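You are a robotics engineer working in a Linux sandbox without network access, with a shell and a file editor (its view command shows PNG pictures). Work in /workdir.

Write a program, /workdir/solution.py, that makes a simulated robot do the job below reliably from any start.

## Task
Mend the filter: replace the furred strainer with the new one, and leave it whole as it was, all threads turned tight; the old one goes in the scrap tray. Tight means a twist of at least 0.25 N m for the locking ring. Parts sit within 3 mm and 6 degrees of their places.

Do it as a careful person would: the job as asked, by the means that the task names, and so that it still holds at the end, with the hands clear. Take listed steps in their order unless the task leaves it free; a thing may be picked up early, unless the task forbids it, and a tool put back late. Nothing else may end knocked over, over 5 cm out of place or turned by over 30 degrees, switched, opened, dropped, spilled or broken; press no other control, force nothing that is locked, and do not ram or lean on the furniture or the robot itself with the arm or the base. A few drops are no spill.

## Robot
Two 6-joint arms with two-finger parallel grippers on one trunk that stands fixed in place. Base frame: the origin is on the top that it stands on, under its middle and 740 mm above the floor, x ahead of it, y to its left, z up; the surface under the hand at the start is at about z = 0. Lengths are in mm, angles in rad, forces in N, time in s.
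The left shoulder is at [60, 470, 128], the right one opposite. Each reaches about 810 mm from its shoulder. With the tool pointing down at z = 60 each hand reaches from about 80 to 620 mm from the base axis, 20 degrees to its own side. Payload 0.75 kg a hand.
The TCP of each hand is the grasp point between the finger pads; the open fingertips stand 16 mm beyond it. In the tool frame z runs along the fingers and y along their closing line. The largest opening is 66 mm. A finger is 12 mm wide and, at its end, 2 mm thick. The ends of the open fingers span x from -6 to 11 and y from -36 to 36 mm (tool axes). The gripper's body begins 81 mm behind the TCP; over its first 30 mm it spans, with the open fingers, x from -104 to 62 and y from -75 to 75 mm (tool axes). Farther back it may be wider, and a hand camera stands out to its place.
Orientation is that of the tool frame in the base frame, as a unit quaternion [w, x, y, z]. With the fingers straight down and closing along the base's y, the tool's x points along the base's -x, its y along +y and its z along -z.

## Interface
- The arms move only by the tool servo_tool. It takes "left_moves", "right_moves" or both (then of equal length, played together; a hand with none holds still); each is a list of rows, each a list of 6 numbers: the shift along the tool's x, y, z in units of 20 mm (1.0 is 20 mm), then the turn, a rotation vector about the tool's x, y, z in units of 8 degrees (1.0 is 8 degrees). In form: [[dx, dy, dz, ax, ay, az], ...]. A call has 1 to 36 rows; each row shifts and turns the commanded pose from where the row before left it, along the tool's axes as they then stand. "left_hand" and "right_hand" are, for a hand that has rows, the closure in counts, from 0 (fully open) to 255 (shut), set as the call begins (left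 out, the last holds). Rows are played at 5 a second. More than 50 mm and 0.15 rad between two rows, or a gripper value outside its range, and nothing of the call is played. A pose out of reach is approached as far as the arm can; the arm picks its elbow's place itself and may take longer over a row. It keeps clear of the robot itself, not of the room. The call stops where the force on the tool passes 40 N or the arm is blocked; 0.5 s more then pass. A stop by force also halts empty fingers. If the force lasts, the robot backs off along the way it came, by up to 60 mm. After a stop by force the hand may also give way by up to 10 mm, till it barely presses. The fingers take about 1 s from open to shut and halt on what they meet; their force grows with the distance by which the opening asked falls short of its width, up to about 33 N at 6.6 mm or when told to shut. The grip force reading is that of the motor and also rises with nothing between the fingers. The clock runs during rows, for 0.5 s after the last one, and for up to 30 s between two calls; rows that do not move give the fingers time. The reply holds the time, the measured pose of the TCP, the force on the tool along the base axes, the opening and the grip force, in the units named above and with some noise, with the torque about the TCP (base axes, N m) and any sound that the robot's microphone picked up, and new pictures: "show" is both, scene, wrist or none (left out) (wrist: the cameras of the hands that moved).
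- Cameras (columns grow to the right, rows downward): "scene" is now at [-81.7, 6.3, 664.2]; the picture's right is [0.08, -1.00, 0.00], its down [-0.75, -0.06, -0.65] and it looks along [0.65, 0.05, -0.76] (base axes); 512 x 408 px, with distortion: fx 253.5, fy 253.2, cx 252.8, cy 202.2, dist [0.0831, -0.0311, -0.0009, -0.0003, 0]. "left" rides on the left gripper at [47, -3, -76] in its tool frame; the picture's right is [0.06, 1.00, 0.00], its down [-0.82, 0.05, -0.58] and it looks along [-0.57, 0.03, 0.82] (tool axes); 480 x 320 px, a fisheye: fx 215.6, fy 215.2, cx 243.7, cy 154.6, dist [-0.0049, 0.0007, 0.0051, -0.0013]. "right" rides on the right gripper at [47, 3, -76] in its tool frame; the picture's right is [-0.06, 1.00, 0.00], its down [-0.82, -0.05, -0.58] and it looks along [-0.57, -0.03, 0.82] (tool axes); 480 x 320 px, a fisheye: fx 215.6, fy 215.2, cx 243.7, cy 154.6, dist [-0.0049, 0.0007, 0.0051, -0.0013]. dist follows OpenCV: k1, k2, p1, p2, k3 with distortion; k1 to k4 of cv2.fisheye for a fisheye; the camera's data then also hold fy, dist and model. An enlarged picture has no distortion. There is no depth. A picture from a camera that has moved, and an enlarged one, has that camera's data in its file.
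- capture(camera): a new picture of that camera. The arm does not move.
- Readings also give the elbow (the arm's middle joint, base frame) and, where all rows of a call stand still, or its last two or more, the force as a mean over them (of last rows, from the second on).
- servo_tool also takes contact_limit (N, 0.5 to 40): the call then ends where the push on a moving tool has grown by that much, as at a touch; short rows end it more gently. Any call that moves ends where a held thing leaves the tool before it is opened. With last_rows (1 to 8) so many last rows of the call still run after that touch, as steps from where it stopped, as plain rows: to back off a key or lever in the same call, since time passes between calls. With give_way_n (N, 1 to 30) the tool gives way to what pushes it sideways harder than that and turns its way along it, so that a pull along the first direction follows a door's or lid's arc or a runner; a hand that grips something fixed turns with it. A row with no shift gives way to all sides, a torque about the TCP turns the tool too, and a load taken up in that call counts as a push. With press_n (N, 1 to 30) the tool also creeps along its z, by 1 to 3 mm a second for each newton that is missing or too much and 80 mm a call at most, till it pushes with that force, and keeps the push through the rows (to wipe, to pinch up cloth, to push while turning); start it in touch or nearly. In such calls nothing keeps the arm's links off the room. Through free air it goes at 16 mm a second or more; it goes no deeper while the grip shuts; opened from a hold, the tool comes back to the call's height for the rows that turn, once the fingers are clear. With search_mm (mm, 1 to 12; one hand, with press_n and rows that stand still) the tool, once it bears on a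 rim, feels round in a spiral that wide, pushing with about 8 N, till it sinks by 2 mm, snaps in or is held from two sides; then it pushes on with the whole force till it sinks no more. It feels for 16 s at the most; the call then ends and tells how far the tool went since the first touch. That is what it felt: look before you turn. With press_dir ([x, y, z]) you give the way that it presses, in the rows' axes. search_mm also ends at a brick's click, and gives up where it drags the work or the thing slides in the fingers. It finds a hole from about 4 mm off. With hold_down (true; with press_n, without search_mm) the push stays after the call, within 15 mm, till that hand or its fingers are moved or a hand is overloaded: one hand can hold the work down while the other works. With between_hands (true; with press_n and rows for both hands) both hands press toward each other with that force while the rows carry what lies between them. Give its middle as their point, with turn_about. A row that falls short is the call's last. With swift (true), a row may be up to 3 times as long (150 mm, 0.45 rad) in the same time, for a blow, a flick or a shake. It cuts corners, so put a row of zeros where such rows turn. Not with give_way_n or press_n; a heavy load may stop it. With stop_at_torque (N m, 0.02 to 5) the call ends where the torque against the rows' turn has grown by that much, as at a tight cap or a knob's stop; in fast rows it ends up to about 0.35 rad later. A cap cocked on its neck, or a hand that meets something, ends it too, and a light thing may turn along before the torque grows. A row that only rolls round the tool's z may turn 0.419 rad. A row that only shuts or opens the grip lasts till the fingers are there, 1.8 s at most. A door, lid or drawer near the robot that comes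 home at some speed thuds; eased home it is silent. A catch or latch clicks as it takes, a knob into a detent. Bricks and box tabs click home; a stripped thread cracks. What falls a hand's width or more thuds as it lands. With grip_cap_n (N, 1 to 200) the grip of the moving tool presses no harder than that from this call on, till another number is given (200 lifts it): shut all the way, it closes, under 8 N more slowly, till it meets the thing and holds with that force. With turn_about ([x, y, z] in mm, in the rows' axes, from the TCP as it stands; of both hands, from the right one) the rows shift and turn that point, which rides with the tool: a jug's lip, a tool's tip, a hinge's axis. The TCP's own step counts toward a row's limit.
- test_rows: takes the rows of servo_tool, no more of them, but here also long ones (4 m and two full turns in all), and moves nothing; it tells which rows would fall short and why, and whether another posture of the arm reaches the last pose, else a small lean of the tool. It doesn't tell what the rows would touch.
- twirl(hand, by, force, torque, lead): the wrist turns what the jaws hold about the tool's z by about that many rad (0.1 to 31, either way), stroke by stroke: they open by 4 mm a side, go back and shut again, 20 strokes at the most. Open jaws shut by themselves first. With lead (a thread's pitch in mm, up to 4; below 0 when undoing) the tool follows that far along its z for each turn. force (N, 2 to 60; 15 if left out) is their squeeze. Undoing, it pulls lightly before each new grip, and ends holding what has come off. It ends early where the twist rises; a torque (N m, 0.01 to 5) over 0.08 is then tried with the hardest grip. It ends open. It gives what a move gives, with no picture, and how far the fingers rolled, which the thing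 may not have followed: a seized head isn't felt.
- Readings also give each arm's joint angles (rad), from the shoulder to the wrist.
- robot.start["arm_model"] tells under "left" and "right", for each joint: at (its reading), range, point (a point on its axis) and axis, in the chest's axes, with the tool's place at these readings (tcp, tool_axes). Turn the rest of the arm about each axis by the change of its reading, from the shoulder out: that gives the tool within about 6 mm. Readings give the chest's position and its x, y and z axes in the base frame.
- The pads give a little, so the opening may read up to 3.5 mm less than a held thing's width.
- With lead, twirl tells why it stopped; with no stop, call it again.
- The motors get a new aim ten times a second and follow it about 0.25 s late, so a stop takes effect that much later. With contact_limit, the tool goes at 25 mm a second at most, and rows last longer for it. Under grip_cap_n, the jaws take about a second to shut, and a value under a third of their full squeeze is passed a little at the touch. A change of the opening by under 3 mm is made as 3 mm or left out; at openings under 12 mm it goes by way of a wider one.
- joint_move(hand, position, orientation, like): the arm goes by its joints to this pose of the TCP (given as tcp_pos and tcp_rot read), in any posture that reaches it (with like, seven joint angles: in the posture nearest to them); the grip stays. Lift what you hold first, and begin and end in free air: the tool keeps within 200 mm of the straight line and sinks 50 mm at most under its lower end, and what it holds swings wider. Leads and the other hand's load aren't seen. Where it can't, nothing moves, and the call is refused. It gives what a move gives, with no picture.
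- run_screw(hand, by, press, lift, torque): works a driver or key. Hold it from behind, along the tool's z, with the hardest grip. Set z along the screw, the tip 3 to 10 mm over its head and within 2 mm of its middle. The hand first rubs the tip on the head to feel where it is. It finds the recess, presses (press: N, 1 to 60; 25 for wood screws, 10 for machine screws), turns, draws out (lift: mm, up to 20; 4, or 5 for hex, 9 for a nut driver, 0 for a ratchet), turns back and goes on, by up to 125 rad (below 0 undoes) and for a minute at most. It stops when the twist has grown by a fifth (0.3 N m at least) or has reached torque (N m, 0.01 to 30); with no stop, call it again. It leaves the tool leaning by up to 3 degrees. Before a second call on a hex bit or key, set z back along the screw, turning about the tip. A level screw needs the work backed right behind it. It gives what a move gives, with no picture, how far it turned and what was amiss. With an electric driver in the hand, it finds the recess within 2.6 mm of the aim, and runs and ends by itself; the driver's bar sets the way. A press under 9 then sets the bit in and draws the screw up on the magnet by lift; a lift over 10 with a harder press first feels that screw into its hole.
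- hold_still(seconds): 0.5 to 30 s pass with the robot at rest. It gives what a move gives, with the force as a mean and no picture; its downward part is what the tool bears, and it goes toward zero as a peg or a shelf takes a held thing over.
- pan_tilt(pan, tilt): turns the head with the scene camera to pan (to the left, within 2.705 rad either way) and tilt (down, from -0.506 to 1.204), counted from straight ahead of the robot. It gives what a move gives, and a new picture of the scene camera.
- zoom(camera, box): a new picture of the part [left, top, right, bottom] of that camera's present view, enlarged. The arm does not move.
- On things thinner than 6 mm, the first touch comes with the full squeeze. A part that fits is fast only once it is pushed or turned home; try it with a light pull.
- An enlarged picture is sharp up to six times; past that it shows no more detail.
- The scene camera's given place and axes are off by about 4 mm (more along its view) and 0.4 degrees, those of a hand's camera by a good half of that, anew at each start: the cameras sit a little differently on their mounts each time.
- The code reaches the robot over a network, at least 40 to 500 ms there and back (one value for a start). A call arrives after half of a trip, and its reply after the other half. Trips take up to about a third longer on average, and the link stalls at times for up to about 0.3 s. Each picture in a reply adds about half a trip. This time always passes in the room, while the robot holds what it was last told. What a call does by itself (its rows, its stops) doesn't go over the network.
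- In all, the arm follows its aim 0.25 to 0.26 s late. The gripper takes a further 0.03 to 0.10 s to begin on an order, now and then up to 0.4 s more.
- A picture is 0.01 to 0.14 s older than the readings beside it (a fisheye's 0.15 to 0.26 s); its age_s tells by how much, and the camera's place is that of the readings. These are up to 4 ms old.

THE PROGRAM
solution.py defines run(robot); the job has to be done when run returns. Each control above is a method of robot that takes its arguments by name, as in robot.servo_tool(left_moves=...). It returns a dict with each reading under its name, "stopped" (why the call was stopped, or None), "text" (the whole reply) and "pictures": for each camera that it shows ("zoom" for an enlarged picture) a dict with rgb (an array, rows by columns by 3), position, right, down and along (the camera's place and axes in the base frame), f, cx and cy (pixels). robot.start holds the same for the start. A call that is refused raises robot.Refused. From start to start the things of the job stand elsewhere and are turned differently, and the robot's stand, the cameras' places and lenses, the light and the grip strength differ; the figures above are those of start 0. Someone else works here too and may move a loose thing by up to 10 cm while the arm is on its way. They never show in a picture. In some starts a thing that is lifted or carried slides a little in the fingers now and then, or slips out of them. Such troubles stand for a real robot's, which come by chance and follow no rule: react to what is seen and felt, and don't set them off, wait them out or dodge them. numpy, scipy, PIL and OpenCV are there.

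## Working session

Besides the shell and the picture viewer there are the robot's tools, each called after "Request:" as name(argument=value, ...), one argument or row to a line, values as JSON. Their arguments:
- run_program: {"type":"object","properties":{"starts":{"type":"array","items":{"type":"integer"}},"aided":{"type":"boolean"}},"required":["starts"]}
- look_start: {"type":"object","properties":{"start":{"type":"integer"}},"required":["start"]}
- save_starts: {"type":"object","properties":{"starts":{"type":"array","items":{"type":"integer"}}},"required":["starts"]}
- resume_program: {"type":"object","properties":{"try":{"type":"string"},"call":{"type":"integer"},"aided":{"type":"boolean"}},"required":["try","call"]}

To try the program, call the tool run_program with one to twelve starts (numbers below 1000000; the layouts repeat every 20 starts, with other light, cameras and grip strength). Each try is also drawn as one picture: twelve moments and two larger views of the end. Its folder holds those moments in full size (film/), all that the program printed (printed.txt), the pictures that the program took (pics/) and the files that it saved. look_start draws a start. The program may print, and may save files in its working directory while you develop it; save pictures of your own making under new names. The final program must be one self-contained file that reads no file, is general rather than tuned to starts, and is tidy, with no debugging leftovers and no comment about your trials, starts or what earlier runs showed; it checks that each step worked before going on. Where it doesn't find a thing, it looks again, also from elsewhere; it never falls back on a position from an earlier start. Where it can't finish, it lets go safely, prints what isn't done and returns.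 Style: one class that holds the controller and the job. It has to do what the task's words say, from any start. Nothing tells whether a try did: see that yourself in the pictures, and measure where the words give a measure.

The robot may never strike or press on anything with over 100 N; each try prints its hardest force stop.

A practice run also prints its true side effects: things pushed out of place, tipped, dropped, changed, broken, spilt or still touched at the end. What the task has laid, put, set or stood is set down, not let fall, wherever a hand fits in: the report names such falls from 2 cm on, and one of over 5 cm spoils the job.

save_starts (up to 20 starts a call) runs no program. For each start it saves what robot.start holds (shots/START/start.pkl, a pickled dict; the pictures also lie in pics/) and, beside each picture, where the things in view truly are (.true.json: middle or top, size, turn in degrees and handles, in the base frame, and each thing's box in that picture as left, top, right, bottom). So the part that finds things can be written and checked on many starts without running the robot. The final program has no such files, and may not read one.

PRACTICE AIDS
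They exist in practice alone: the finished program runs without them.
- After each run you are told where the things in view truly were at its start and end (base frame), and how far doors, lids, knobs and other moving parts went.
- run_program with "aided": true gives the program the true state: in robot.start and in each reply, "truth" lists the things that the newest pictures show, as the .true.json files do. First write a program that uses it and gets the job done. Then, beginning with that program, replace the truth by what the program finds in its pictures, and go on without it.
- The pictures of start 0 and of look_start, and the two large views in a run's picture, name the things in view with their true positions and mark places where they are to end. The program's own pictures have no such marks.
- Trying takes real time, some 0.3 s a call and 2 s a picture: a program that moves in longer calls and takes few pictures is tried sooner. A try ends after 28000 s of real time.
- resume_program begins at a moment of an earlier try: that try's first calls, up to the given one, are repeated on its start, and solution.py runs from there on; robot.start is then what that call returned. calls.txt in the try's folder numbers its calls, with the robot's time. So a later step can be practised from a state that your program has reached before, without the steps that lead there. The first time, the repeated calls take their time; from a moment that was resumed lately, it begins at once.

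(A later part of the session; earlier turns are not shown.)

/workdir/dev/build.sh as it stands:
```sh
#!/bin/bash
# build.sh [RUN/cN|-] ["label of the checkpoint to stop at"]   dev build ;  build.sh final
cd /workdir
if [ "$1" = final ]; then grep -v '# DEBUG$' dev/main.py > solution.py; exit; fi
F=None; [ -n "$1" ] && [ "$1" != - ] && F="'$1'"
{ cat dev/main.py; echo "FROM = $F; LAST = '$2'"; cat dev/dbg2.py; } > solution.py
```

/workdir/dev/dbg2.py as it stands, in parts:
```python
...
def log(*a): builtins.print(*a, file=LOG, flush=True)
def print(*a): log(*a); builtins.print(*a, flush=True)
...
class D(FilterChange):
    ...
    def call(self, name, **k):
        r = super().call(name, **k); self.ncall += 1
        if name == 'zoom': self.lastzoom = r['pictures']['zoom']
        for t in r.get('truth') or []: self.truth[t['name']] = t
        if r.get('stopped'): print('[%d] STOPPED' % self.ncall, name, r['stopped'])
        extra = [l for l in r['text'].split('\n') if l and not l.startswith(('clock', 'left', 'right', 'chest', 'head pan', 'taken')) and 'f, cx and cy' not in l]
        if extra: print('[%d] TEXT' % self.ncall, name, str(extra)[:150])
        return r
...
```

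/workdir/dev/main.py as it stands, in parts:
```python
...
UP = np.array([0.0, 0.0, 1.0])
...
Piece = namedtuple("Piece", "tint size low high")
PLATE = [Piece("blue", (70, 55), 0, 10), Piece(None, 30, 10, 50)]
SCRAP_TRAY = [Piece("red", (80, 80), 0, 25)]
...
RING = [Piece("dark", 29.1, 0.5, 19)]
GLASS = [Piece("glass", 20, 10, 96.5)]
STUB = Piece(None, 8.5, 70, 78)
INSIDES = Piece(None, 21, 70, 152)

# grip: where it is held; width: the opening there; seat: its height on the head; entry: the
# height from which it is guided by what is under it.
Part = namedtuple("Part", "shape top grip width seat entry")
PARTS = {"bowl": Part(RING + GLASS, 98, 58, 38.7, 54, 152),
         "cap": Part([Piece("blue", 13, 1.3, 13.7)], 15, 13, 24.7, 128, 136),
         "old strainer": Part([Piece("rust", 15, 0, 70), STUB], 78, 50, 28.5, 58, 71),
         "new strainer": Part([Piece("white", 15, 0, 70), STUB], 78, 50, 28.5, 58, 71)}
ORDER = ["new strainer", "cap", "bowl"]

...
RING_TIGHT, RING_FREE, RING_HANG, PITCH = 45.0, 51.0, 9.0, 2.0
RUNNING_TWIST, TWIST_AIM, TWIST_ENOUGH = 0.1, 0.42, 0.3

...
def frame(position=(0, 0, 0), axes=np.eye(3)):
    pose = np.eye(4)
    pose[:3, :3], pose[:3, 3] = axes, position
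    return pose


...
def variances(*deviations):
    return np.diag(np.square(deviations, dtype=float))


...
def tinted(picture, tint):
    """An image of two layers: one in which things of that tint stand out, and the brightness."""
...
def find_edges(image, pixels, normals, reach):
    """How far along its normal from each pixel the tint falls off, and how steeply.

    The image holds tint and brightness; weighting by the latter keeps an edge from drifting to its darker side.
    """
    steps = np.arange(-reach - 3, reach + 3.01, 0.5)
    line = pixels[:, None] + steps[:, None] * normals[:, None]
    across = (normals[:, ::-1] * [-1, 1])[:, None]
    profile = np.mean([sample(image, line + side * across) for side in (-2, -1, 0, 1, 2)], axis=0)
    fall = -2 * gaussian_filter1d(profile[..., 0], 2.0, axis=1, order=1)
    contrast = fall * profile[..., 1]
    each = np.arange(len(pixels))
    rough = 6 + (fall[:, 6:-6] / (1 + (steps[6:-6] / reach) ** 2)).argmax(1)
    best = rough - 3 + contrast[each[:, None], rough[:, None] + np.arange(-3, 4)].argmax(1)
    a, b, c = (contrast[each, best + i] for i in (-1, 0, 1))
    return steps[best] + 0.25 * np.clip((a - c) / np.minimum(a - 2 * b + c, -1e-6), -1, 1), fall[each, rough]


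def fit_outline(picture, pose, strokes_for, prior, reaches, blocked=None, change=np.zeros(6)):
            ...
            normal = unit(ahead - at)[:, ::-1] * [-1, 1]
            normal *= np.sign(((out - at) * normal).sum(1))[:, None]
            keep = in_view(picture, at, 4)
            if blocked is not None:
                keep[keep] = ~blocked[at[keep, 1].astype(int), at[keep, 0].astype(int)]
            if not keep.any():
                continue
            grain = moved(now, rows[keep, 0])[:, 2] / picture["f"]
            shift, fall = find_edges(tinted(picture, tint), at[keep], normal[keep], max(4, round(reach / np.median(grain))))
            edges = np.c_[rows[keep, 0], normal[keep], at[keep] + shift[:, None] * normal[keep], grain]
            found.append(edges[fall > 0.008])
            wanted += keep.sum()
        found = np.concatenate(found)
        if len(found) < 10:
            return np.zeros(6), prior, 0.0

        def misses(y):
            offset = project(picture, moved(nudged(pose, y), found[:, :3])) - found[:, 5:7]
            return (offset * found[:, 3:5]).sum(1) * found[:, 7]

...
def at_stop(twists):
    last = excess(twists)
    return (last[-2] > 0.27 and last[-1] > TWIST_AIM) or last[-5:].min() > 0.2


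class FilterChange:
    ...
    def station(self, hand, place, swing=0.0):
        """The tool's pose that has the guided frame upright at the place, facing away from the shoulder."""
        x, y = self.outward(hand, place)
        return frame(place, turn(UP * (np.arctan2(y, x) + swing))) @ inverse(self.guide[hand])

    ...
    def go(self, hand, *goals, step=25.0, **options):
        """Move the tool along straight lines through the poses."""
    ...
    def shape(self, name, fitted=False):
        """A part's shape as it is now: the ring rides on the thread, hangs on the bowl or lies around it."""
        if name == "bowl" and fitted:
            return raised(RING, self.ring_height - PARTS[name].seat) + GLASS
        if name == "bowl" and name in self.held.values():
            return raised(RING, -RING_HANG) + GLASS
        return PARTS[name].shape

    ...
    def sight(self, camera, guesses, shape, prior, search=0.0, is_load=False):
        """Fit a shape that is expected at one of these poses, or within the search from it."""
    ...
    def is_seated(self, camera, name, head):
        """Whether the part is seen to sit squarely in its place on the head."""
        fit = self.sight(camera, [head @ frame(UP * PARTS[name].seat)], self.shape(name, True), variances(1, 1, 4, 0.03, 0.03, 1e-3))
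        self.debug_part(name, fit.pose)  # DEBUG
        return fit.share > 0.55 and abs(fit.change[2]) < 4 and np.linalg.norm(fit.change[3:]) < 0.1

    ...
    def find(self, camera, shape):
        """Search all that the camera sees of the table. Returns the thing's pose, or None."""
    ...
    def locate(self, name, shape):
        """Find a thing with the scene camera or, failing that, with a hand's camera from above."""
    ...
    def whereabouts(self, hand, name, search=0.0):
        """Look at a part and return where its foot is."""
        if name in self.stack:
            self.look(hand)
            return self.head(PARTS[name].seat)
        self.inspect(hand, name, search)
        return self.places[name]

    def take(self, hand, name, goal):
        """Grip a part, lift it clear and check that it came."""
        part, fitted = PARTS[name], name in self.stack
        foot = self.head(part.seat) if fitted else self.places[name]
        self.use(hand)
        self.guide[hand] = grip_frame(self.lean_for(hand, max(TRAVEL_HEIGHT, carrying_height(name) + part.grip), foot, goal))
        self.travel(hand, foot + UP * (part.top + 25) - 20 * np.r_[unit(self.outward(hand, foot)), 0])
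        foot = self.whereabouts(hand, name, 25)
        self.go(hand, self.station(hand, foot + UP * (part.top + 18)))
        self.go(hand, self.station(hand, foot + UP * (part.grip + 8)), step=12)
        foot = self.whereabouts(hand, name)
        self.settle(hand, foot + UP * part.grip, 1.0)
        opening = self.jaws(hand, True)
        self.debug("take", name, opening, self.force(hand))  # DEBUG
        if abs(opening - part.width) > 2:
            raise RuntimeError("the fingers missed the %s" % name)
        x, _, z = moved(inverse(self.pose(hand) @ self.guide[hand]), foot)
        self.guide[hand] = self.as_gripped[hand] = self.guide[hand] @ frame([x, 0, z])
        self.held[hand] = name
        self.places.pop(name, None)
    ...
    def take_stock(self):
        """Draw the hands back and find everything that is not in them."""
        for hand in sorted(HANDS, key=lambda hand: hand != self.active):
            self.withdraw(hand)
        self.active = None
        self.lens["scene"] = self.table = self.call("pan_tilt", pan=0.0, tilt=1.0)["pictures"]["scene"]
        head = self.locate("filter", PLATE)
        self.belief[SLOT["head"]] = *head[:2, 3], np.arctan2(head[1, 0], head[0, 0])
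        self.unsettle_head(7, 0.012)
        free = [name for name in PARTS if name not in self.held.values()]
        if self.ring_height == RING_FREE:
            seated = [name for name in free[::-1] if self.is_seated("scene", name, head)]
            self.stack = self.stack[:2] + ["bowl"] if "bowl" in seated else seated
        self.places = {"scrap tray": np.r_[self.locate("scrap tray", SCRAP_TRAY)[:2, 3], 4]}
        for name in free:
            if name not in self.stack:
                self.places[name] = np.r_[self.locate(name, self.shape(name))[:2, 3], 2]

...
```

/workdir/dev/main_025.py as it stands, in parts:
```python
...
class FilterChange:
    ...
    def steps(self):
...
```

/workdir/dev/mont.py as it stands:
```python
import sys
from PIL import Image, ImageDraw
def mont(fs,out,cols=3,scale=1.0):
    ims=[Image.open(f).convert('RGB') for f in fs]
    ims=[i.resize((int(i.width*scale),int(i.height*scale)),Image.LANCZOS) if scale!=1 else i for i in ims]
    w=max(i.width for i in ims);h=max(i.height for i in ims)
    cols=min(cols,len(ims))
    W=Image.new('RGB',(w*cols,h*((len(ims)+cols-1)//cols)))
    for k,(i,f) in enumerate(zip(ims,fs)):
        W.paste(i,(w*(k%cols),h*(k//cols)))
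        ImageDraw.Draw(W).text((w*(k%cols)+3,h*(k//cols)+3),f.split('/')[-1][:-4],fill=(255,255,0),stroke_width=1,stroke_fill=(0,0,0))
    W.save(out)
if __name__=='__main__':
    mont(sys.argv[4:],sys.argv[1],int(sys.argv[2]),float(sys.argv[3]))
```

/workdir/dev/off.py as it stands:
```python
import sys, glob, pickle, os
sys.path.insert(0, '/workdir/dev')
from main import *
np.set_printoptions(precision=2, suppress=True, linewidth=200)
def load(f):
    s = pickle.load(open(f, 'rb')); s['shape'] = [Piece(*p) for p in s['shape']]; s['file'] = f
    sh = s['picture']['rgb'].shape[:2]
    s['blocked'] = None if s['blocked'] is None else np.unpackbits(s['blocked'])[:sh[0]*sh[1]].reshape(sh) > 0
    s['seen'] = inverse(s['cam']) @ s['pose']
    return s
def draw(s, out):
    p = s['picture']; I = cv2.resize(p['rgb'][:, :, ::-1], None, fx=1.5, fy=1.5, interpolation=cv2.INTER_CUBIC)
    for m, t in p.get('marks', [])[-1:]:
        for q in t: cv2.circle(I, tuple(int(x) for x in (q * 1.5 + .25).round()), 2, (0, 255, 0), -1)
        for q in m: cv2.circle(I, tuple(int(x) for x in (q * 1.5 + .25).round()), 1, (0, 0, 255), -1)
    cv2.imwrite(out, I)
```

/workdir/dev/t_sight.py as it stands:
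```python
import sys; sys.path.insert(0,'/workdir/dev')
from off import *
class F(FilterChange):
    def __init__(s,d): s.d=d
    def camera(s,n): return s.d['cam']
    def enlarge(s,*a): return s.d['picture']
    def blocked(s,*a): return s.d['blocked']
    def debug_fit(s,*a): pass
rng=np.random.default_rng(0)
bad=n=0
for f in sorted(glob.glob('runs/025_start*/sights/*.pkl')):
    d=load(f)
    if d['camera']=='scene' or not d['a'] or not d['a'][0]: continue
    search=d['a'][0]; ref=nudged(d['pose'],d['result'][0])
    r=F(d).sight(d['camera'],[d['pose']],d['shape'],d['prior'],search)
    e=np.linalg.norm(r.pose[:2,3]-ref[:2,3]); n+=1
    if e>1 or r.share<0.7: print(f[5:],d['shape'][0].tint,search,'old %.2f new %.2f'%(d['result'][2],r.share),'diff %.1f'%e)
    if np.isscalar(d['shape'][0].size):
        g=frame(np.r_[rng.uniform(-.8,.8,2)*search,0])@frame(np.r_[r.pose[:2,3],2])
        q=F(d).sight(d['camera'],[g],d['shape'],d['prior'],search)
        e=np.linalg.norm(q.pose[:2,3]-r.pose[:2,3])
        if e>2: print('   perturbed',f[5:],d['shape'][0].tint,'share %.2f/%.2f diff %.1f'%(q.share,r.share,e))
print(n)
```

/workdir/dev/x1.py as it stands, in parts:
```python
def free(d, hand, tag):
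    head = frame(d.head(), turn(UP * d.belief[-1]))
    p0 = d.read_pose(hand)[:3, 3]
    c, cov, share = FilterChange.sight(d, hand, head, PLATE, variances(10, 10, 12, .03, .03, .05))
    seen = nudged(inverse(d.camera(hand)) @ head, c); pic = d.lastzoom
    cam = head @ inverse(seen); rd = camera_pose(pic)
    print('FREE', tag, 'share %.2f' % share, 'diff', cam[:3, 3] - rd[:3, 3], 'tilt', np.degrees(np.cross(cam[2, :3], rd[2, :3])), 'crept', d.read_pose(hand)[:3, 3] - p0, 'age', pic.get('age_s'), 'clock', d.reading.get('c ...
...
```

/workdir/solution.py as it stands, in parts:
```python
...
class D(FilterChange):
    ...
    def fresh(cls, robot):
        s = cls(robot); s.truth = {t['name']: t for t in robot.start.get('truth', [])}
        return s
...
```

```bash
cd /workdir; grep -n 'part cap\|spot' runs/029_start44/log.txt | cut -c1-170 | head -20; python3 dev/mont.py /tmp/m.png 2 0.7 runs/029_start44/dbg/240_62.jpg runs/029_start44/dbg/243_63.jpg
```

```text
110:[114] spot left [195.   0.] 18.58 dbg/114_28.jpg
140:      part cap [313.91  58.06 161.16] tilt [-0.23  0.42] err [-1.12  1.12  0.66] true tilt 0
142:[145] spot left [110. 160.] 20.15 dbg/145_36.jpg
144:      part cap [179.4  125.65 157.19] tilt [-0.45  0.58] err [-0.66  1.73  0.69] true tilt 0
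147:      part cap [109.64 164.5  153.97] tilt [-0.46  0.2 ] err [-0.42  2.52  0.47] true tilt 0
150:      part cap [113.48 157.92  46.47] tilt [-0.01 -0.18] err [ 0.48  2.89 -0.03] true tilt 1
157:      part cap [109.6  158.34   1.15] tilt [-0.05 -0.01] err [0.6  3.34 0.65] true tilt 0
240:      part cap [121.64 158.66  -3.63] tilt [-0.02 -0.02] err [-46.36  20.65  -4.13] true tilt 0
251:      part cap [318.11  51.82 113.55] tilt [0.4  0.14] err [150.16 -86.16 113.05] true tilt 0
259:      part cap [163.83 129.79  -0.07] tilt [ 0.   -0.01] err [-4.17 -8.21 -0.57] true tilt 0
302:      part cap [318.14  51.82 113.55] tilt [0.43 0.15] err [150.2  -86.16 113.05] true tilt 0
310:      part cap [163.83 129.78  -0.07] tilt [ 0.   -0.01] err [-4.17 -8.22 -0.57] true tilt 0
335:      part cap [318.17  51.84 113.53] tilt [0.43 0.16] err [150.23 -86.14 113.03] true tilt 0
343:      part cap [163.82 129.79  -0.06] tilt [ 0.   -0.01] err [-4.17 -8.21 -0.56] true tilt 0
368:      part cap [318.18  51.83 113.51] tilt [0.43 0.15] err [150.24 -86.15 113.01] true tilt 0
376:      part cap [163.83 129.78  -0.06] tilt [ 0.   -0.01] err [-4.17 -8.22 -0.56] true tilt 0
401:      part cap [318.17  51.84 113.52] tilt [0.43 0.16] err [150.22 -86.13 113.02] true tilt 0
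409:      part cap [163.83 129.78  -0.07] tilt [ 0.   -0.01] err [-4.17 -8.22 -0.57] true tilt 0
434:      part cap [318.18  51.84 113.52] tilt [0.43 0.15] err [150.24 -86.14 113.02] true tilt 0
442:      part cap [163.83 129.79  -0.07] tilt [ 0.   -0.01] err [-4.17 -8.22 -0.57] true tilt 0
```

View /tmp/m.png

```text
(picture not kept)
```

```bash
cd /workdir; python3 - <<'EOF'
import glob,re
import numpy as np
for f in sorted(glob.glob('runs/02[89]_start*/log.txt')):
    cur=None; seqs=[]; last=None
    for l in open(f):
        if 'CHECKPOINT' in l: cur=[l.split('=====')[1].strip(),[]]; seqs.append(cur)
        m=re.match(r'\s+hold \[(.*)\]',l)
        if m and cur: cur[1].append([float(x) for x in m.group(1).split()])
    print(f[5:-8],' | '.join('%s %s'%(n.split()[1][:3],' '.join('%.0f'%h[2] for h in hs)) for n,hs in seqs if hs))
EOF
```

```text
028_start10 bow 59 58 58 58 | cap 13 13 13 13 | old 53 53 52 53 53 | new 53 50 50 50 | cap 14 14 14 14 | bow 56 57 59 58
028_start5 bow 60 57 57 57 | cap 12 12 12 12 | old 49 49 49 49 49 | new 47 47 48 47 47 47 47 47 | cap 13 13 13 13 | bow 56 57 56 56
028_start7 bow 61 59 60 60 | cap 8 8 9 8 | old 46 48 47 47 47 | new 47 48 49 49 | cap 13 13 13 13 | bow 59 59 60 60
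029_start32 bow 58 56 57 57 | cap 13 13 13 13 | old 51 51 51 51 51 | new 50 51 49 50 | cap 14 14 14 14 | bow 59 59 60 60
029_start34 bow 64 61 62 62 | cap 13 13 13 13 | old 50 50 50 50 50 | new 49 49 49 49 | cap 15 15 14 14 | bow 59 59 58 58
029_start35 bow 56 57 56 57 | cap 11 11 11 11 | old 51 51 51 51 51 | new 47 48 47 47 | cap 12 12 12 12 | bow 55 56 55 55
029_start36 bow 57 59 59 58 | cap 12 12 12 12 | old 47 47 47 47 48 | new 49 49 49 49 | cap 13 13 13 13 | bow 59 59 58 56
029_start37 bow 58 58 58 59 | cap 12 12 12 12 | old 49 49 48 48 49 | new 49 49 49 49 | cap 13 13 15 13 | bow 57 57 57 58
029_start38 bow 59 58 58 59 | cap 10 10 10 10 | old 47 47 47 47 47 | new 48 48 48 48 | cap 11 11 11 11 | bow 60 57 59 62
029_start39 bow 57 57 56 58 | cap 8 8 8 8 | old 47 47 47 47 47 | new 50 50 50 50 | cap 11 11 11 11 | bow 56 56 60 57
029_start40 bow 57 59 57 57 | cap 10 10 10 10 | old 49 49 49 49 49 | new 49 49 49 49 | cap 12 11 11 11 | bow 59 59 61 60
029_start41 bow 56 56 56 57 | cap 16 16 16 16 | old 47 47 47 47 47 | new 50 50 50 50 | cap 11 11 11 11 | bow 60 60 60 60
029_start42 bow 56 54 57 56 | cap 12 12 12 12 | old 49 49 49 49 49 | new 50 50 50 50 | cap 12 12 12 12 | bow 60 61 60 62
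029_start43 bow 55 56 55 56 | cap 9 9 9 9 | old 49 49 49 49 49 | new 49 49 49 49 | cap 11 11 11 11 | bow 58 59 60 60
029_start44 bow 59 58 59 58 | cap 12 12 12 12 | old 46 46 46 46 46 | new 49 48 49 49 | old 49 49 49 49 49
```

```bash
cd /workdir; cp dev/main.py dev/main_031.py; python3 - <<'EOF'
p='dev/main.py'; s=open(p).read()
def rep(a,b):
    global s
    assert s.count(a)==1,(s.count(a),a)
    s=s.replace(a,b)
rep('''    """How far along its normal from each pixel the tint falls off, and how steeply.
''','''    """How far along its normal from each pixel the tint falls off, how steeply and from what level.
''')
rep('''    return steps[best] + 0.25 * np.clip((a - c) / np.minimum(a - 2 * b + c, -1e-6), -1, 1), fall[each, rough]
''','''    shift = steps[best] + 0.25 * np.clip((a - c) / np.minimum(a - 2 * b + c, -1e-6), -1, 1)
    return shift, fall[each, rough], profile[each, rough - 6, 0]
''')
rep('''            shift, fall = find_edges(tinted(picture, tint), at[keep], normal[keep], max(4, round(reach / np.median(grain))))
''','''            span = max(4, round(reach / np.median(grain)))
            shift, fall, level = find_edges(tinted(picture, tint), at[keep], normal[keep], span)
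''')
rep('''            found.append(edges[fall > 0.008])
''','''            found.append(edges[(fall > 0.008) & (level > LEAST_LEVEL.get(tint, -np.inf))])
''')
rep('''INSIDES = Piece(None, 21, 70, 152)
''','''INSIDES = Piece(None, 21, 70, 152)
LEAST_LEVEL = {"rust": 0.3}
''')
rep('''    return (last[-2] > 0.27 and last[-1] > TWIST_AIM) or last[-5:].min() > 0.2
''','''    return (last[-2:].min() > 0.25 and last[-2:].mean() > TWIST_AIM) or last[-5:].min() > 0.2
''')
rep('TWIST_ENOUGH = 0.1, 0.42, 0.3','TWIST_ENOUGH = 0.1, 0.39, 0.3')
rep('''        foot = self.whereabouts(hand, name, 25)
        self.go(hand, self.station(hand, foot + UP * (part.top + 18)))
        self.go(hand, self.station(hand, foot + UP * (part.grip + 8)), step=12)
''','''        foot = self.whereabouts(hand, name, 25)
        self.go(hand, self.station(hand, foot + UP * (part.top + 18)))
        foot = self.whereabouts(hand, name)
        self.go(hand, self.station(hand, foot + UP * (part.grip + 8)), step=12)
''')
rep('''        free = [name for name in PARTS if name not in self.held.values()]
        if self.ring_height == RING_FREE:
            seated = [name for name in free[::-1] if self.is_seated("scene", name, head)]
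            self.stack = self.stack[:2] + ["bowl"] if "bowl" in seated else seated
        self.places = {"scrap tray": np.r_[self.locate("scrap tray", SCRAP_TRAY)[:2, 3], 4]}
        for name in free:
''','''        free = [name for name in PARTS if name not in self.held.values()]
        if self.ring_height == RING_FREE:
            self.stack += [name for name in free if name not in self.stack and name not in self.places]
            while self.stack and not self.is_seated("scene", self.stack[-1], head):
                self.stack.pop()
        self.places["scrap tray"] = np.r_[self.locate("scrap tray", SCRAP_TRAY)[:2, 3], 4]
        for name in free:
''')
open(p,'w').write(s)
p='dev/dbg2.py'; s=open(p).read()
rep("and 'f, cx and cy' not in l]","and 'f, cx and cy' not in l and 'stops so far' not in l]")
open(p,'w').write(s)
EOF
grep -h TEXT runs/029_start39/log.txt | head -3; python3 dev/t_sight.py | tail; cat dev/t_find.py; cat dev/t_load.py
```

```text
[87] TEXT servo_tool ['stops so far: 1, the hardest at 40 N', 'stopped in row 18 (left hand): the force on the tool passed its limit at 40 N (the readings are from after t
[88] TEXT servo_tool ['stops so far: 1, the hardest at 40 N']
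[89] TEXT servo_tool ['stops so far: 1, the hardest at 40 N']
025_start10/sights/255.pkl blue 40 old 0.55 new 0.55 diff 0.0
025_start10/sights/264.pkl blue 40 old 0.64 new 0.64 diff 0.0
025_start10/sights/273.pkl blue 40 old 0.64 new 0.64 diff 0.0
025_start3/sights/219.pkl rust 12 old 0.84 new 1.00 diff 1.6
025_start9/sights/257.pkl dark 25 old 0.49 new 0.79 diff 9.5
95
import sys, json, time; sys.path.insert(0,'/workdir/dev')
from off import *
def pic(f):
    p=json.load(open(f[:-4]+'.json')); p['rgb']=cv2.imread(f)[:,:,::-1].copy(); return p
class F(FilterChange):
    def __init__(s): pass
    def debug(s,*a,picture=None): s.last=(a,picture)
out=[]
for r in sorted(glob.glob('runs/025_start*')+glob.glob('runs/027_start*')):
    fs=sorted(glob.glob(r+'/pics/0*_scene.png'))
    p=pic(fs[1]); eye=camera_pose(p)
    T=pickle.load(open(sorted(glob.glob(r+'/sights/*.pkl'))[0],'rb'))['truth']
    line=r[5:]; t0=time.time()
    for name,shape in (('inlet filter head',PLATE),('scrap tray',SCRAP_TRAY),('new strainer',PARTS['new strainer'].shape)):
        yaws = [0.0] if np.isscalar(shape[0].size) else np.arange(0, np.pi, 0.2)
        tiles = product(*(np.arange(low + TILE / 2, high, TILE) for low, high in WORKSPACE.T), yaws)
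        found = sorted([scan(p, eye, frame([x, y, 0], turn(UP * yaw)), shape, TILE / 2) for x, y, yaw in tiles],key=lambda h:-h[0])
        d=[np.linalg.norm(g[:2,3]-T[name]['centre'][:2]) for _,g in found]
        other=[s for (s,_),e in zip(found,d) if e>40][0]
        line+=' | %.0f %.2f/%.2f'%(d[0],found[0][0],other)
    line+=' %.1fs'%(time.time()-t0)
    s=F(); s.lens={'scene':p}; s.table=p; s.belief=np.zeros(15); s.belief[12:14]=T['inlet filter head']['centre'][:2]
    s.arm={h:dict(point=np.array([[60,y,0.]])) for h,y in zip(HANDS,(470,-470))}
    s.places={k:np.array(T[k]['centre']) for k in ('scrap tray','new strainer')}
    h=s.nearest_hand(s.head())
    for n in ('bowl','cap'):
        s.places[n]=s.free_spot(h); line+=' %s %s m%.0f'%(n,s.places[n][:2],s.last[0][3])
    print(line,h,flush=True)
    I=p['rgb'][120:340,60:450,::-1].copy()
    for n,c in (('bowl',(0,0,255)),('cap',(255,0,0))):
        q=project(p,moved(inverse(eye),s.places[n]))-[60,120]; cv2.circle(I,tuple(int(v) for v in q),6,c,-1)
    out.append(I)
cv2.imwrite('/tmp/m.png',np.vstack([np.hstack(out[i:i+4]) for i in range(0,24,4)]))
import sys, time; sys.path.insert(0,'/workdir/dev')
from off import *
class F(FilterChange):
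    def __init__(s,d): s.d=d
    def camera(s,n): return s.d['cam']
    def enlarge(s,*a): return s.d['picture']
    def blocked(s,*a): return s.d['blocked']
    def debug_fit(s,*a): pass
rng=np.random.default_rng(0)
n=0; t0=time.time()
for f in sorted(glob.glob('runs/025_start*/sights/*.pkl')):
    d=load(f)
    if not d['k'].get('is_load'): continue
    tint=d['shape'][0].tint; top,grip={'dark':(98,65),'blue':(15,10)}.get(tint,(78,58))
    ref=nudged(d['pose'],d['result'][0])
    for trial in range(3):
        s=[0,rng.uniform(0,top-grip+3),rng.uniform(0,min(10,top-grip+3))][trial]; a=[0,0,rng.uniform(-.3,.3)][trial]
        hold=UP*grip
        g=d['pose']@frame(hold,turn([0,a,0]))@frame(-hold+UP*s); hold=hold-UP*s
        guesses=[g@frame(hold,turn([0,w,0]))@frame(-hold-UP*z) for w in (0,-.25,.25) for z in np.arange(0,max(top-grip,0)+6,8)]
        lever=np.eye(6); lever[0,4],lever[1,3]=-hold[2],hold[2]
        r=F(d).sight(d['camera'],guesses,d['shape'],lever@variances(1.5,.5,3,.02,.06,1e-3)@lever.T,is_load=True)
        e=gap(ref,r.pose)*[1,1,1,57,57,57]; n+=1
        if np.linalg.norm(e[:3]*[1,1,.5])>1 or r.share<.65: print(f[5:],tint,'slide %.0f swing %.2f'%(s,a),e,'share %.2f/%.2f'%(r.share,d['result'][2]))
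print(n,time.time()-t0)
```

```bash
cd /workdir; python3 - <<'EOF'
p='dev/main.py'; s=open(p).read()
def rep(a,b):
    global s
    assert s.count(a)==1,(s.count(a),a)
    s=s.replace(a,b)
rep('''# grip: where it is held; width: the opening there; seat: its height on the head; entry: the
# height from which it is guided by what is under it.
Part = namedtuple("Part", "shape top grip width seat entry")
PARTS = {"bowl": Part(RING + GLASS, 98, 58, 38.7, 54, 152),
         "cap": Part([Piece("blue", 13, 1.3, 13.7)], 15, 13, 24.7, 128, 136),
         "old strainer": Part([Piece("rust", 15, 0, 70), STUB], 78, 50, 28.5, 58, 71),
         "new strainer": Part([Piece("white", 15, 0, 70), STUB], 78, 50, 28.5, 58, 71)}
''','''# grip: where it is held; width: the opening there; seat: its height on the head; entry: the
# height from which it is guided by what is under it; tier: how many parts go on before it.
Part = namedtuple("Part", "shape top grip width seat entry tier")
PARTS = {"old strainer": Part([Piece("rust", 15, 0, 70), STUB], 78, 50, 28.5, 58, 71, 0),
         "new strainer": Part([Piece("white", 15, 0, 70), STUB], 78, 50, 28.5, 58, 71, 0),
         "cap": Part([Piece("blue", 13, 1.3, 13.7)], 15, 13, 24.7, 128, 136, 1),
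         "bowl": Part(RING + GLASS, 98, 58, 38.7, 54, 152, 2)}
''')
rep('''            self.stack += [name for name in free if name not in self.stack and name not in self.places]
            while self.stack and not self.is_seated("scene", self.stack[-1], head):
                self.stack.pop()
        self.places["scrap tray"] = np.r_[self.locate("scrap tray", SCRAP_TRAY)[:2, 3], 4]
''','''            while self.stack and not self.is_seated("scene", self.stack[-1], head):
                self.stack.pop()
            for name in free:
                if PARTS[name].tier == len(self.stack) and self.is_seated("scene", name, head):
                    self.stack.append(name)
        self.places = {"scrap tray": np.r_[self.locate("scrap tray", SCRAP_TRAY)[:2, 3], 4]}
''')
open(p,'w').write(s)
EOF
cat > dev/x32.py <<'EOF'

class X(D):
    """take stock after every step, and log all seat checks"""
    def take_stock(self):
        super().take_stock()
        if self.ring_height == RING_FREE:
            head = self.find('scene', PLATE); out = []
            for name in PARTS:
                fit = self.sight('scene', [head @ frame(UP * PARTS[name].seat)], self.shape(name, True), variances(1, 1, 4, 0.03, 0.03, 1e-3))
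                out.append('%s %.2f z%.0f' % (name[:3], fit.share, fit.change[2]))
            print([n[:3] for n in self.stack], ', '.join(out))
    def remove(self, name): super().remove(name); raise RuntimeError('x')
    def install(self, name): super().install(name); raise RuntimeError('x')
def run(robot):
    X.fresh(robot).run()
EOF
dev/build.sh - && cat dev/x32.py >> solution.py; python3 -c "import solution"
```

```text
(no output)
```

Request:
run_program(
  starts=[44,45,46,47,48,49],
  aided=true,
)

```text
start 44: the program ran to its end; ended at 906 s after 746 calls; force stops 0; side effects: none; picture: runs/032_start44/film.png
truly, at the start (base frame, mm): inlet filter head middle [317.0, 53.0, 36.0], turned -57.0 degrees; new strainer middle [227.0, 275.0, 43.0], turned -102.0 degrees; centring cap middle [317.0, 53.0, 136.0], turned -57.0 degrees; filter bowl middle [317.0, 53.0, 103.0], turned -57.0 degrees; locking ring middle [317.0, 53.0, 54.0], turned -57.0 degrees; furred strainer middle [317.0, 53.0, 97.0], turned -57.0 degrees; scrap top [292.0, -218.0, 4.0], turned -84.0 degrees; cartridge tray middle [297.0, 316.0, 7.0], turned -102.0 degrees; scrap tray middle [292.0, -218.0, 13.0], turned -84.0 degrees; filter leaflet middle [555.0, 40.0, 133.0], turned -90.0 degrees
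truly, at the end (base frame, mm): inlet filter head middle [311.0, 57.0, 36.0], turned 10.0 degrees; new strainer middle [311.0, 57.0, 97.0], turned -108.0 degrees; centring cap middle [311.0, 57.0, 136.0], turned 10.0 degrees; filter bowl middle [311.0, 57.0, 103.0], turned 2.0 degrees; locking ring middle [311.0, 57.0, 54.0], turned -154.0 degrees; furred strainer middle [290.0, -233.0, 43.0], turned -1.0 degrees; scrap top [292.0, -218.0, 4.0], turned -84.0 degrees; cartridge tray middle [297.0, 316.0, 7.0], turned -102.0 degrees; scrap tray middle [292.0, -218.0, 13.0], turned -84.0 degrees
Trouble: the filter is not where it was.
['old', 'cap', 'bow'] old 0.00 z0, new 0.46 z5, cap 0.98 z-1, bow 0.89 z-2
Trouble: the bowl is stuck.
Trouble: x.
['old', 'cap'] old 0.83 z-0, new 0.41 z-5, cap 1.00 z-1, bow 0.12 z3
Trouble: x.
['old'] old 1.00 z-0, new 0.33 z-5, cap 0.00 z0, bow 0.09 z3
Trouble: x.
[] old 0.00 z0, new 0.30 z-5, cap 0.00 z0, bow 0.06 z4
Trouble: x.
['new'] old 0.00 z0, new 1.00 z-0, cap 0.00 z0, bow 0.09 z6
Trouble: x.
['new', 'cap'] old 0.00 z0, new 0.89 z-1, cap 1.00 z-1, bow 0.07 z6
Trouble: x.
['new', 'cap', 'bow'] old 0.00 z0, new 0.78 z4, cap 0.96 z-2, bow 0.84 z-2
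last twists [0.17 0.42 0.54 0.64] excess [0.44 0.54]
The filter is mended.

start 45: the program ran to its end; ended at 927 s after 674 calls; force stops 0; side effects: none; picture: runs/032_start45/film.png
truly, at the start (base frame, mm): inlet filter head middle [246.0, -78.0, 36.0], turned -86.0 degrees; new strainer middle [270.0, 146.0, 43.0], turned -83.0 degrees; centring cap middle [246.0, -78.0, 136.0], turned -86.0 degrees; filter bowl middle [246.0, -78.0, 103.0], turned -86.0 degrees; locking ring middle [246.0, -78.0, 54.0], turned -86.0 degrees; furred strainer middle [246.0, -78.0, 97.0], turned -86.0 degrees; scrap top [326.0, -252.0, 4.0], turned -93.0 degrees; scrap tray middle [326.0, -252.0, 13.0], turned -93.0 degrees; cartridge tray middle [323.0, 207.0, 7.0], turned -83.0 degrees; filter leaflet middle [604.0, -8.0, 133.0], turned -91.0 degrees
truly, at the end (base frame, mm): inlet filter head middle [241.0, -88.0, 36.0], turned -86.0 degrees; new strainer middle [242.0, -88.0, 97.0], turned -100.0 degrees; centring cap middle [242.0, -88.0, 136.0], turned -87.0 degrees; filter bowl middle [241.0, -88.0, 103.0], turned -84.0 degrees; locking ring middle [241.0, -88.0, 54.0], turned 87.0 degrees; furred strainer middle [334.0, -253.0, 43.0], turned -112.0 degrees; scrap top [326.0, -252.0, 4.0], turned -93.0 degrees; scrap tray middle [326.0, -252.0, 13.0], turned -93.0 degrees; cartridge tray middle [323.0, 207.0, 7.0], turned -83.0 degrees
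Trouble: x.
['old', 'cap'] old 0.79 z-1, new 0.32 z-6, cap 1.00 z-1, bow 0.10 z7
Trouble: x.
['old'] old 1.00 z-1, new 0.38 z-6, cap 0.00 z0, bow 0.09 z8
Trouble: x.
[] old 0.00 z0, new 0.25 z-5, cap 0.00 z0, bow 0.11 z7
Trouble: x.
['new'] old 0.00 z0, new 1.00 z-1, cap 0.00 z0, bow 0.10 z7
Trouble: x.
['new', 'cap'] old 0.00 z0, new 0.88 z-1, cap 1.00 z-1, bow 0.07 z8
Trouble: x.
['new', 'cap', 'bow'] old 0.00 z0, new 0.77 z4, cap 0.96 z-1, bow 0.83 z-1
last twists [0.28 0.34 0.46 0.64] excess [0.38 0.55]
The filter is mended.

start 46: the program ran to its end; ended at 747 s after 651 calls; force stops 0; side effects: none; picture: runs/032_start46/film.png
truly, at the start (base frame, mm): inlet filter head middle [272.0, -14.0, 36.0], turned -104.0 degrees; new strainer middle [252.0, 274.0, 43.0], turned -99.0 degrees; centring cap middle [272.0, -14.0, 136.0], turned -104.0 degrees; filter bowl middle [272.0, -14.0, 103.0], turned -104.0 degrees; locking ring middle [272.0, -14.0, 54.0], turned -104.0 degrees; furred strainer middle [272.0, -14.0, 97.0], turned -104.0 degrees; scrap top [337.0, -236.0, 4.0], turned -90.0 degrees; scrap tray middle [337.0, -236.0, 13.0], turned -90.0 degrees; cartridge tray middle [320.0, 319.0, 7.0], turned -99.0 degrees; filter leaflet middle [610.0, 48.0, 133.0], turned -90.0 degrees
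truly, at the end (base frame, mm): inlet filter head middle [270.0, -19.0, 36.0], turned -104.0 degrees; new strainer middle [270.0, -19.0, 97.0], turned -119.0 degrees; centring cap middle [270.0, -19.0, 136.0], turned -155.0 degrees; filter bowl middle [270.0, -19.0, 103.0], turned -105.0 degrees; locking ring middle [270.0, -19.0, 55.0], turned 44.0 degrees; furred strainer middle [344.0, -237.0, 43.0], turned -128.0 degrees; scrap top [337.0, -236.0, 4.0], turned -90.0 degrees; cartridge tray middle [320.0, 319.0, 7.0], turned -99.0 degrees; scrap tray middle [337.0, -236.0, 13.0], turned -90.0 degrees
Trouble: x.
['old', 'cap'] old 0.80 z-0, new 0.46 z-5, cap 1.00 z-1, bow 0.18 z8
Trouble: x.
['old'] old 1.00 z-0, new 0.45 z-5, cap 0.00 z0, bow 0.07 z5
Trouble: x.
[] old 0.00 z0, new 0.27 z-5, cap 0.00 z0, bow 0.07 z7
Trouble: x.
['new'] old 0.00 z0, new 1.00 z0, cap 0.00 z0, bow 0.12 z8
Trouble: x.
['new', 'cap'] old 0.00 z0, new 0.86 z-0, cap 1.00 z-1, bow 0.18 z7
Trouble: x.
['new', 'cap', 'bow'] old 0.00 z0, new 0.79 z4, cap 0.91 z-1, bow 0.89 z0
last twists [0.4  0.29 0.57 0.68] excess [0.46 0.58]
The filter is mended.

start 47: the program ran to its end; ended at 771 s after 650 calls; force stops 0; side effects: none; picture: runs/032_start47/film.png
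truly, at the start (base frame, mm): inlet filter head middle [294.0, -57.0, 36.0], turned -60.0 degrees; new strainer middle [252.0, 110.0, 43.0], turned -89.0 degrees; centring cap middle [294.0, -57.0, 136.0], turned -60.0 degrees; filter bowl middle [294.0, -57.0, 103.0], turned -60.0 degrees; locking ring middle [294.0, -57.0, 54.0], turned -60.0 degrees; furred strainer middle [294.0, -57.0, 97.0], turned -60.0 degrees; scrap top [383.0, -345.0, 4.0], turned -116.0 degrees; cartridge tray middle [311.0, 165.0, 7.0], turned -89.0 degrees; scrap tray middle [383.0, -345.0, 13.0], turned -116.0 degrees; filter leaflet middle [605.0, -60.0, 133.0], turned -90.0 degrees
truly, at the end (base frame, mm): inlet filter head middle [289.0, -70.0, 36.0], turned -63.0 degrees; new strainer middle [290.0, -70.0, 97.0], turned -94.0 degrees; centring cap middle [290.0, -70.0, 136.0], turned -64.0 degrees; filter bowl middle [290.0, -70.0, 103.0], turned -62.0 degrees; locking ring middle [289.0, -70.0, 54.0], turned 22.0 degrees; furred strainer middle [376.0, -354.0, 43.0], turned -106.0 degrees; scrap top [383.0, -345.0, 4.0], turned -116.0 degrees; scrap tray middle [383.0, -345.0, 13.0], turned -116.0 degrees; cartridge tray middle [311.0, 165.0, 7.0], turned -89.0 degrees
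Trouble: x.
['old', 'cap'] old 0.83 z0, new 0.54 z-5, cap 1.00 z1, bow 0.06 z1
Trouble: x.
['old'] old 1.00 z0, new 0.54 z-5, cap 0.00 z0, bow 0.14 z-2
Trouble: x.
[] old 0.00 z0, new 0.23 z-5, cap 0.00 z0, bow 0.10 z8
Trouble: x.
['new'] old 0.00 z0, new 1.00 z-0, cap 0.00 z0, bow 0.05 z-2
Trouble: x.
['new', 'cap'] old 0.00 z0, new 0.86 z-0, cap 1.00 z1, bow 0.06 z2
Trouble: x.
['new', 'cap', 'bow'] old 0.00 z0, new 0.83 z5, cap 0.93 z0, bow 0.85 z1
last twists [0.38 0.34 0.53 0.57] excess [0.43 0.47]
The filter is mended.

start 48: the program ran to its end; ended at 943 s after 671 calls; force stops 0; side effects: none; picture: runs/032_start48/film.png
truly, at the start (base frame, mm): inlet filter head middle [157.0, -46.0, 36.0], turned -63.0 degrees; new strainer middle [190.0, 232.0, 43.0], turned -103.0 degrees; centring cap middle [157.0, -46.0, 136.0], turned -63.0 degrees; filter bowl middle [157.0, -46.0, 103.0], turned -63.0 degrees; locking ring middle [157.0, -46.0, 54.0], turned -63.0 degrees; furred strainer middle [157.0, -46.0, 97.0], turned -63.0 degrees; scrap top [326.0, -255.0, 4.0], turned -85.0 degrees; scrap tray middle [326.0, -255.0, 13.0], turned -85.0 degrees; filter leaflet middle [556.0, -6.0, 133.0], turned -89.0 degrees; cartridge tray middle [261.0, 272.0, 7.0], turned -103.0 degrees
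truly, at the end (base frame, mm): inlet filter head middle [157.0, -57.0, 36.0], turned -66.0 degrees; new strainer middle [157.0, -56.0, 97.0], turned -123.0 degrees; centring cap middle [157.0, -56.0, 136.0], turned -57.0 degrees; filter bowl middle [156.0, -56.0, 103.0], turned -67.0 degrees; locking ring middle [157.0, -57.0, 54.0], turned 101.0 degrees; furred strainer middle [338.0, -255.0, 43.0], turned -103.0 degrees; scrap top [326.0, -255.0, 4.0], turned -85.0 degrees; scrap tray middle [326.0, -255.0, 13.0], turned -85.0 degrees; cartridge tray middle [261.0, 272.0, 7.0], turned -103.0 degrees
Trouble: x.
['old', 'cap'] old 0.80 z-0, new 0.54 z-5, cap 1.00 z0, bow 0.07 z4
Trouble: x.
['old'] old 1.00 z-0, new 0.50 z-3, cap 0.00 z0, bow 0.04 z8
Trouble: x.
[] old 0.16 z-8, new 0.38 z-5, cap 0.00 z0, bow 0.07 z5
Trouble: x.
['new'] old 0.00 z0, new 1.00 z-0, cap 0.00 z0, bow 0.04 z2
Trouble: x.
['new', 'cap'] old 0.00 z0, new 0.88 z-0, cap 1.00 z1, bow 0.09 z9
Trouble: x.
['new', 'cap', 'bow'] old 0.00 z0, new 0.79 z4, cap 0.96 z1, bow 0.82 z-1
last twists [0.18 0.17 0.58 0.55] excess [0.48 0.45]
The filter is mended.

start 49: the program ran to its end; ended at 1089 s after 689 calls; force stops 0; side effects: none; picture: runs/032_start49/film.png
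truly, at the start (base frame, mm): inlet filter head middle [195.0, 42.0, 36.0], turned -48.0 degrees; new strainer middle [301.0, 267.0, 43.0], turned -91.0 degrees; centring cap middle [195.0, 42.0, 136.0], turned -48.0 degrees; filter bowl middle [195.0, 42.0, 103.0], turned -48.0 degrees; locking ring middle [195.0, 42.0, 54.0], turned -48.0 degrees; furred strainer middle [195.0, 42.0, 97.0], turned -48.0 degrees; scrap top [349.0, -160.0, 4.0], turned -79.0 degrees; cartridge tray middle [361.0, 322.0, 7.0], turned -91.0 degrees; scrap tray middle [349.0, -160.0, 13.0], turned -79.0 degrees; filter leaflet middle [605.0, 90.0, 133.0], turned -90.0 degrees
truly, at the end (base frame, mm): inlet filter head middle [194.0, 49.0, 36.0], turned -47.0 degrees; new strainer middle [194.0, 48.0, 97.0], turned -122.0 degrees; centring cap middle [194.0, 48.0, 136.0], turned -50.0 degrees; filter bowl middle [194.0, 48.0, 103.0], turned -47.0 degrees; locking ring middle [194.0, 49.0, 55.0], turned 111.0 degrees; furred strainer middle [356.0, -158.0, 43.0], turned -78.0 degrees; scrap top [349.0, -160.0, 4.0], turned -79.0 degrees; cartridge tray middle [361.0, 322.0, 7.0], turned -91.0 degrees; scrap tray middle [349.0, -160.0, 13.0], turned -79.0 degrees
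Trouble: x.
['old', 'cap'] old 0.80 z-1, new 0.50 z-5, cap 1.00 z-1, bow 0.08 z2
Trouble: x.
['old'] old 1.00 z-1, new 0.57 z-5, cap 0.00 z0, bow 0.07 z9
Trouble: x.
[] old 0.00 z0, new 0.30 z-5, cap 0.00 z0, bow 0.10 z6
Trouble: x.
['new'] old 0.00 z0, new 1.00 z0, cap 0.00 z0, bow 0.07 z8
Trouble: the cap is not where it was.
['new'] old 0.00 z0, new 1.00 z0, cap 0.00 z0, bow 0.04 z8
Trouble: x.
['new', 'cap'] old 0.00 z0, new 0.86 z-0, cap 1.00 z0, bow 0.11 z9
Trouble: x.
['new', 'cap', 'bow'] old 0.00 z0, new 0.82 z4, cap 0.98 z0, bow 0.80 z-0
last twists [0.07 0.34 0.51 0.67] excess [0.41 0.57]
The filter is mended.
```

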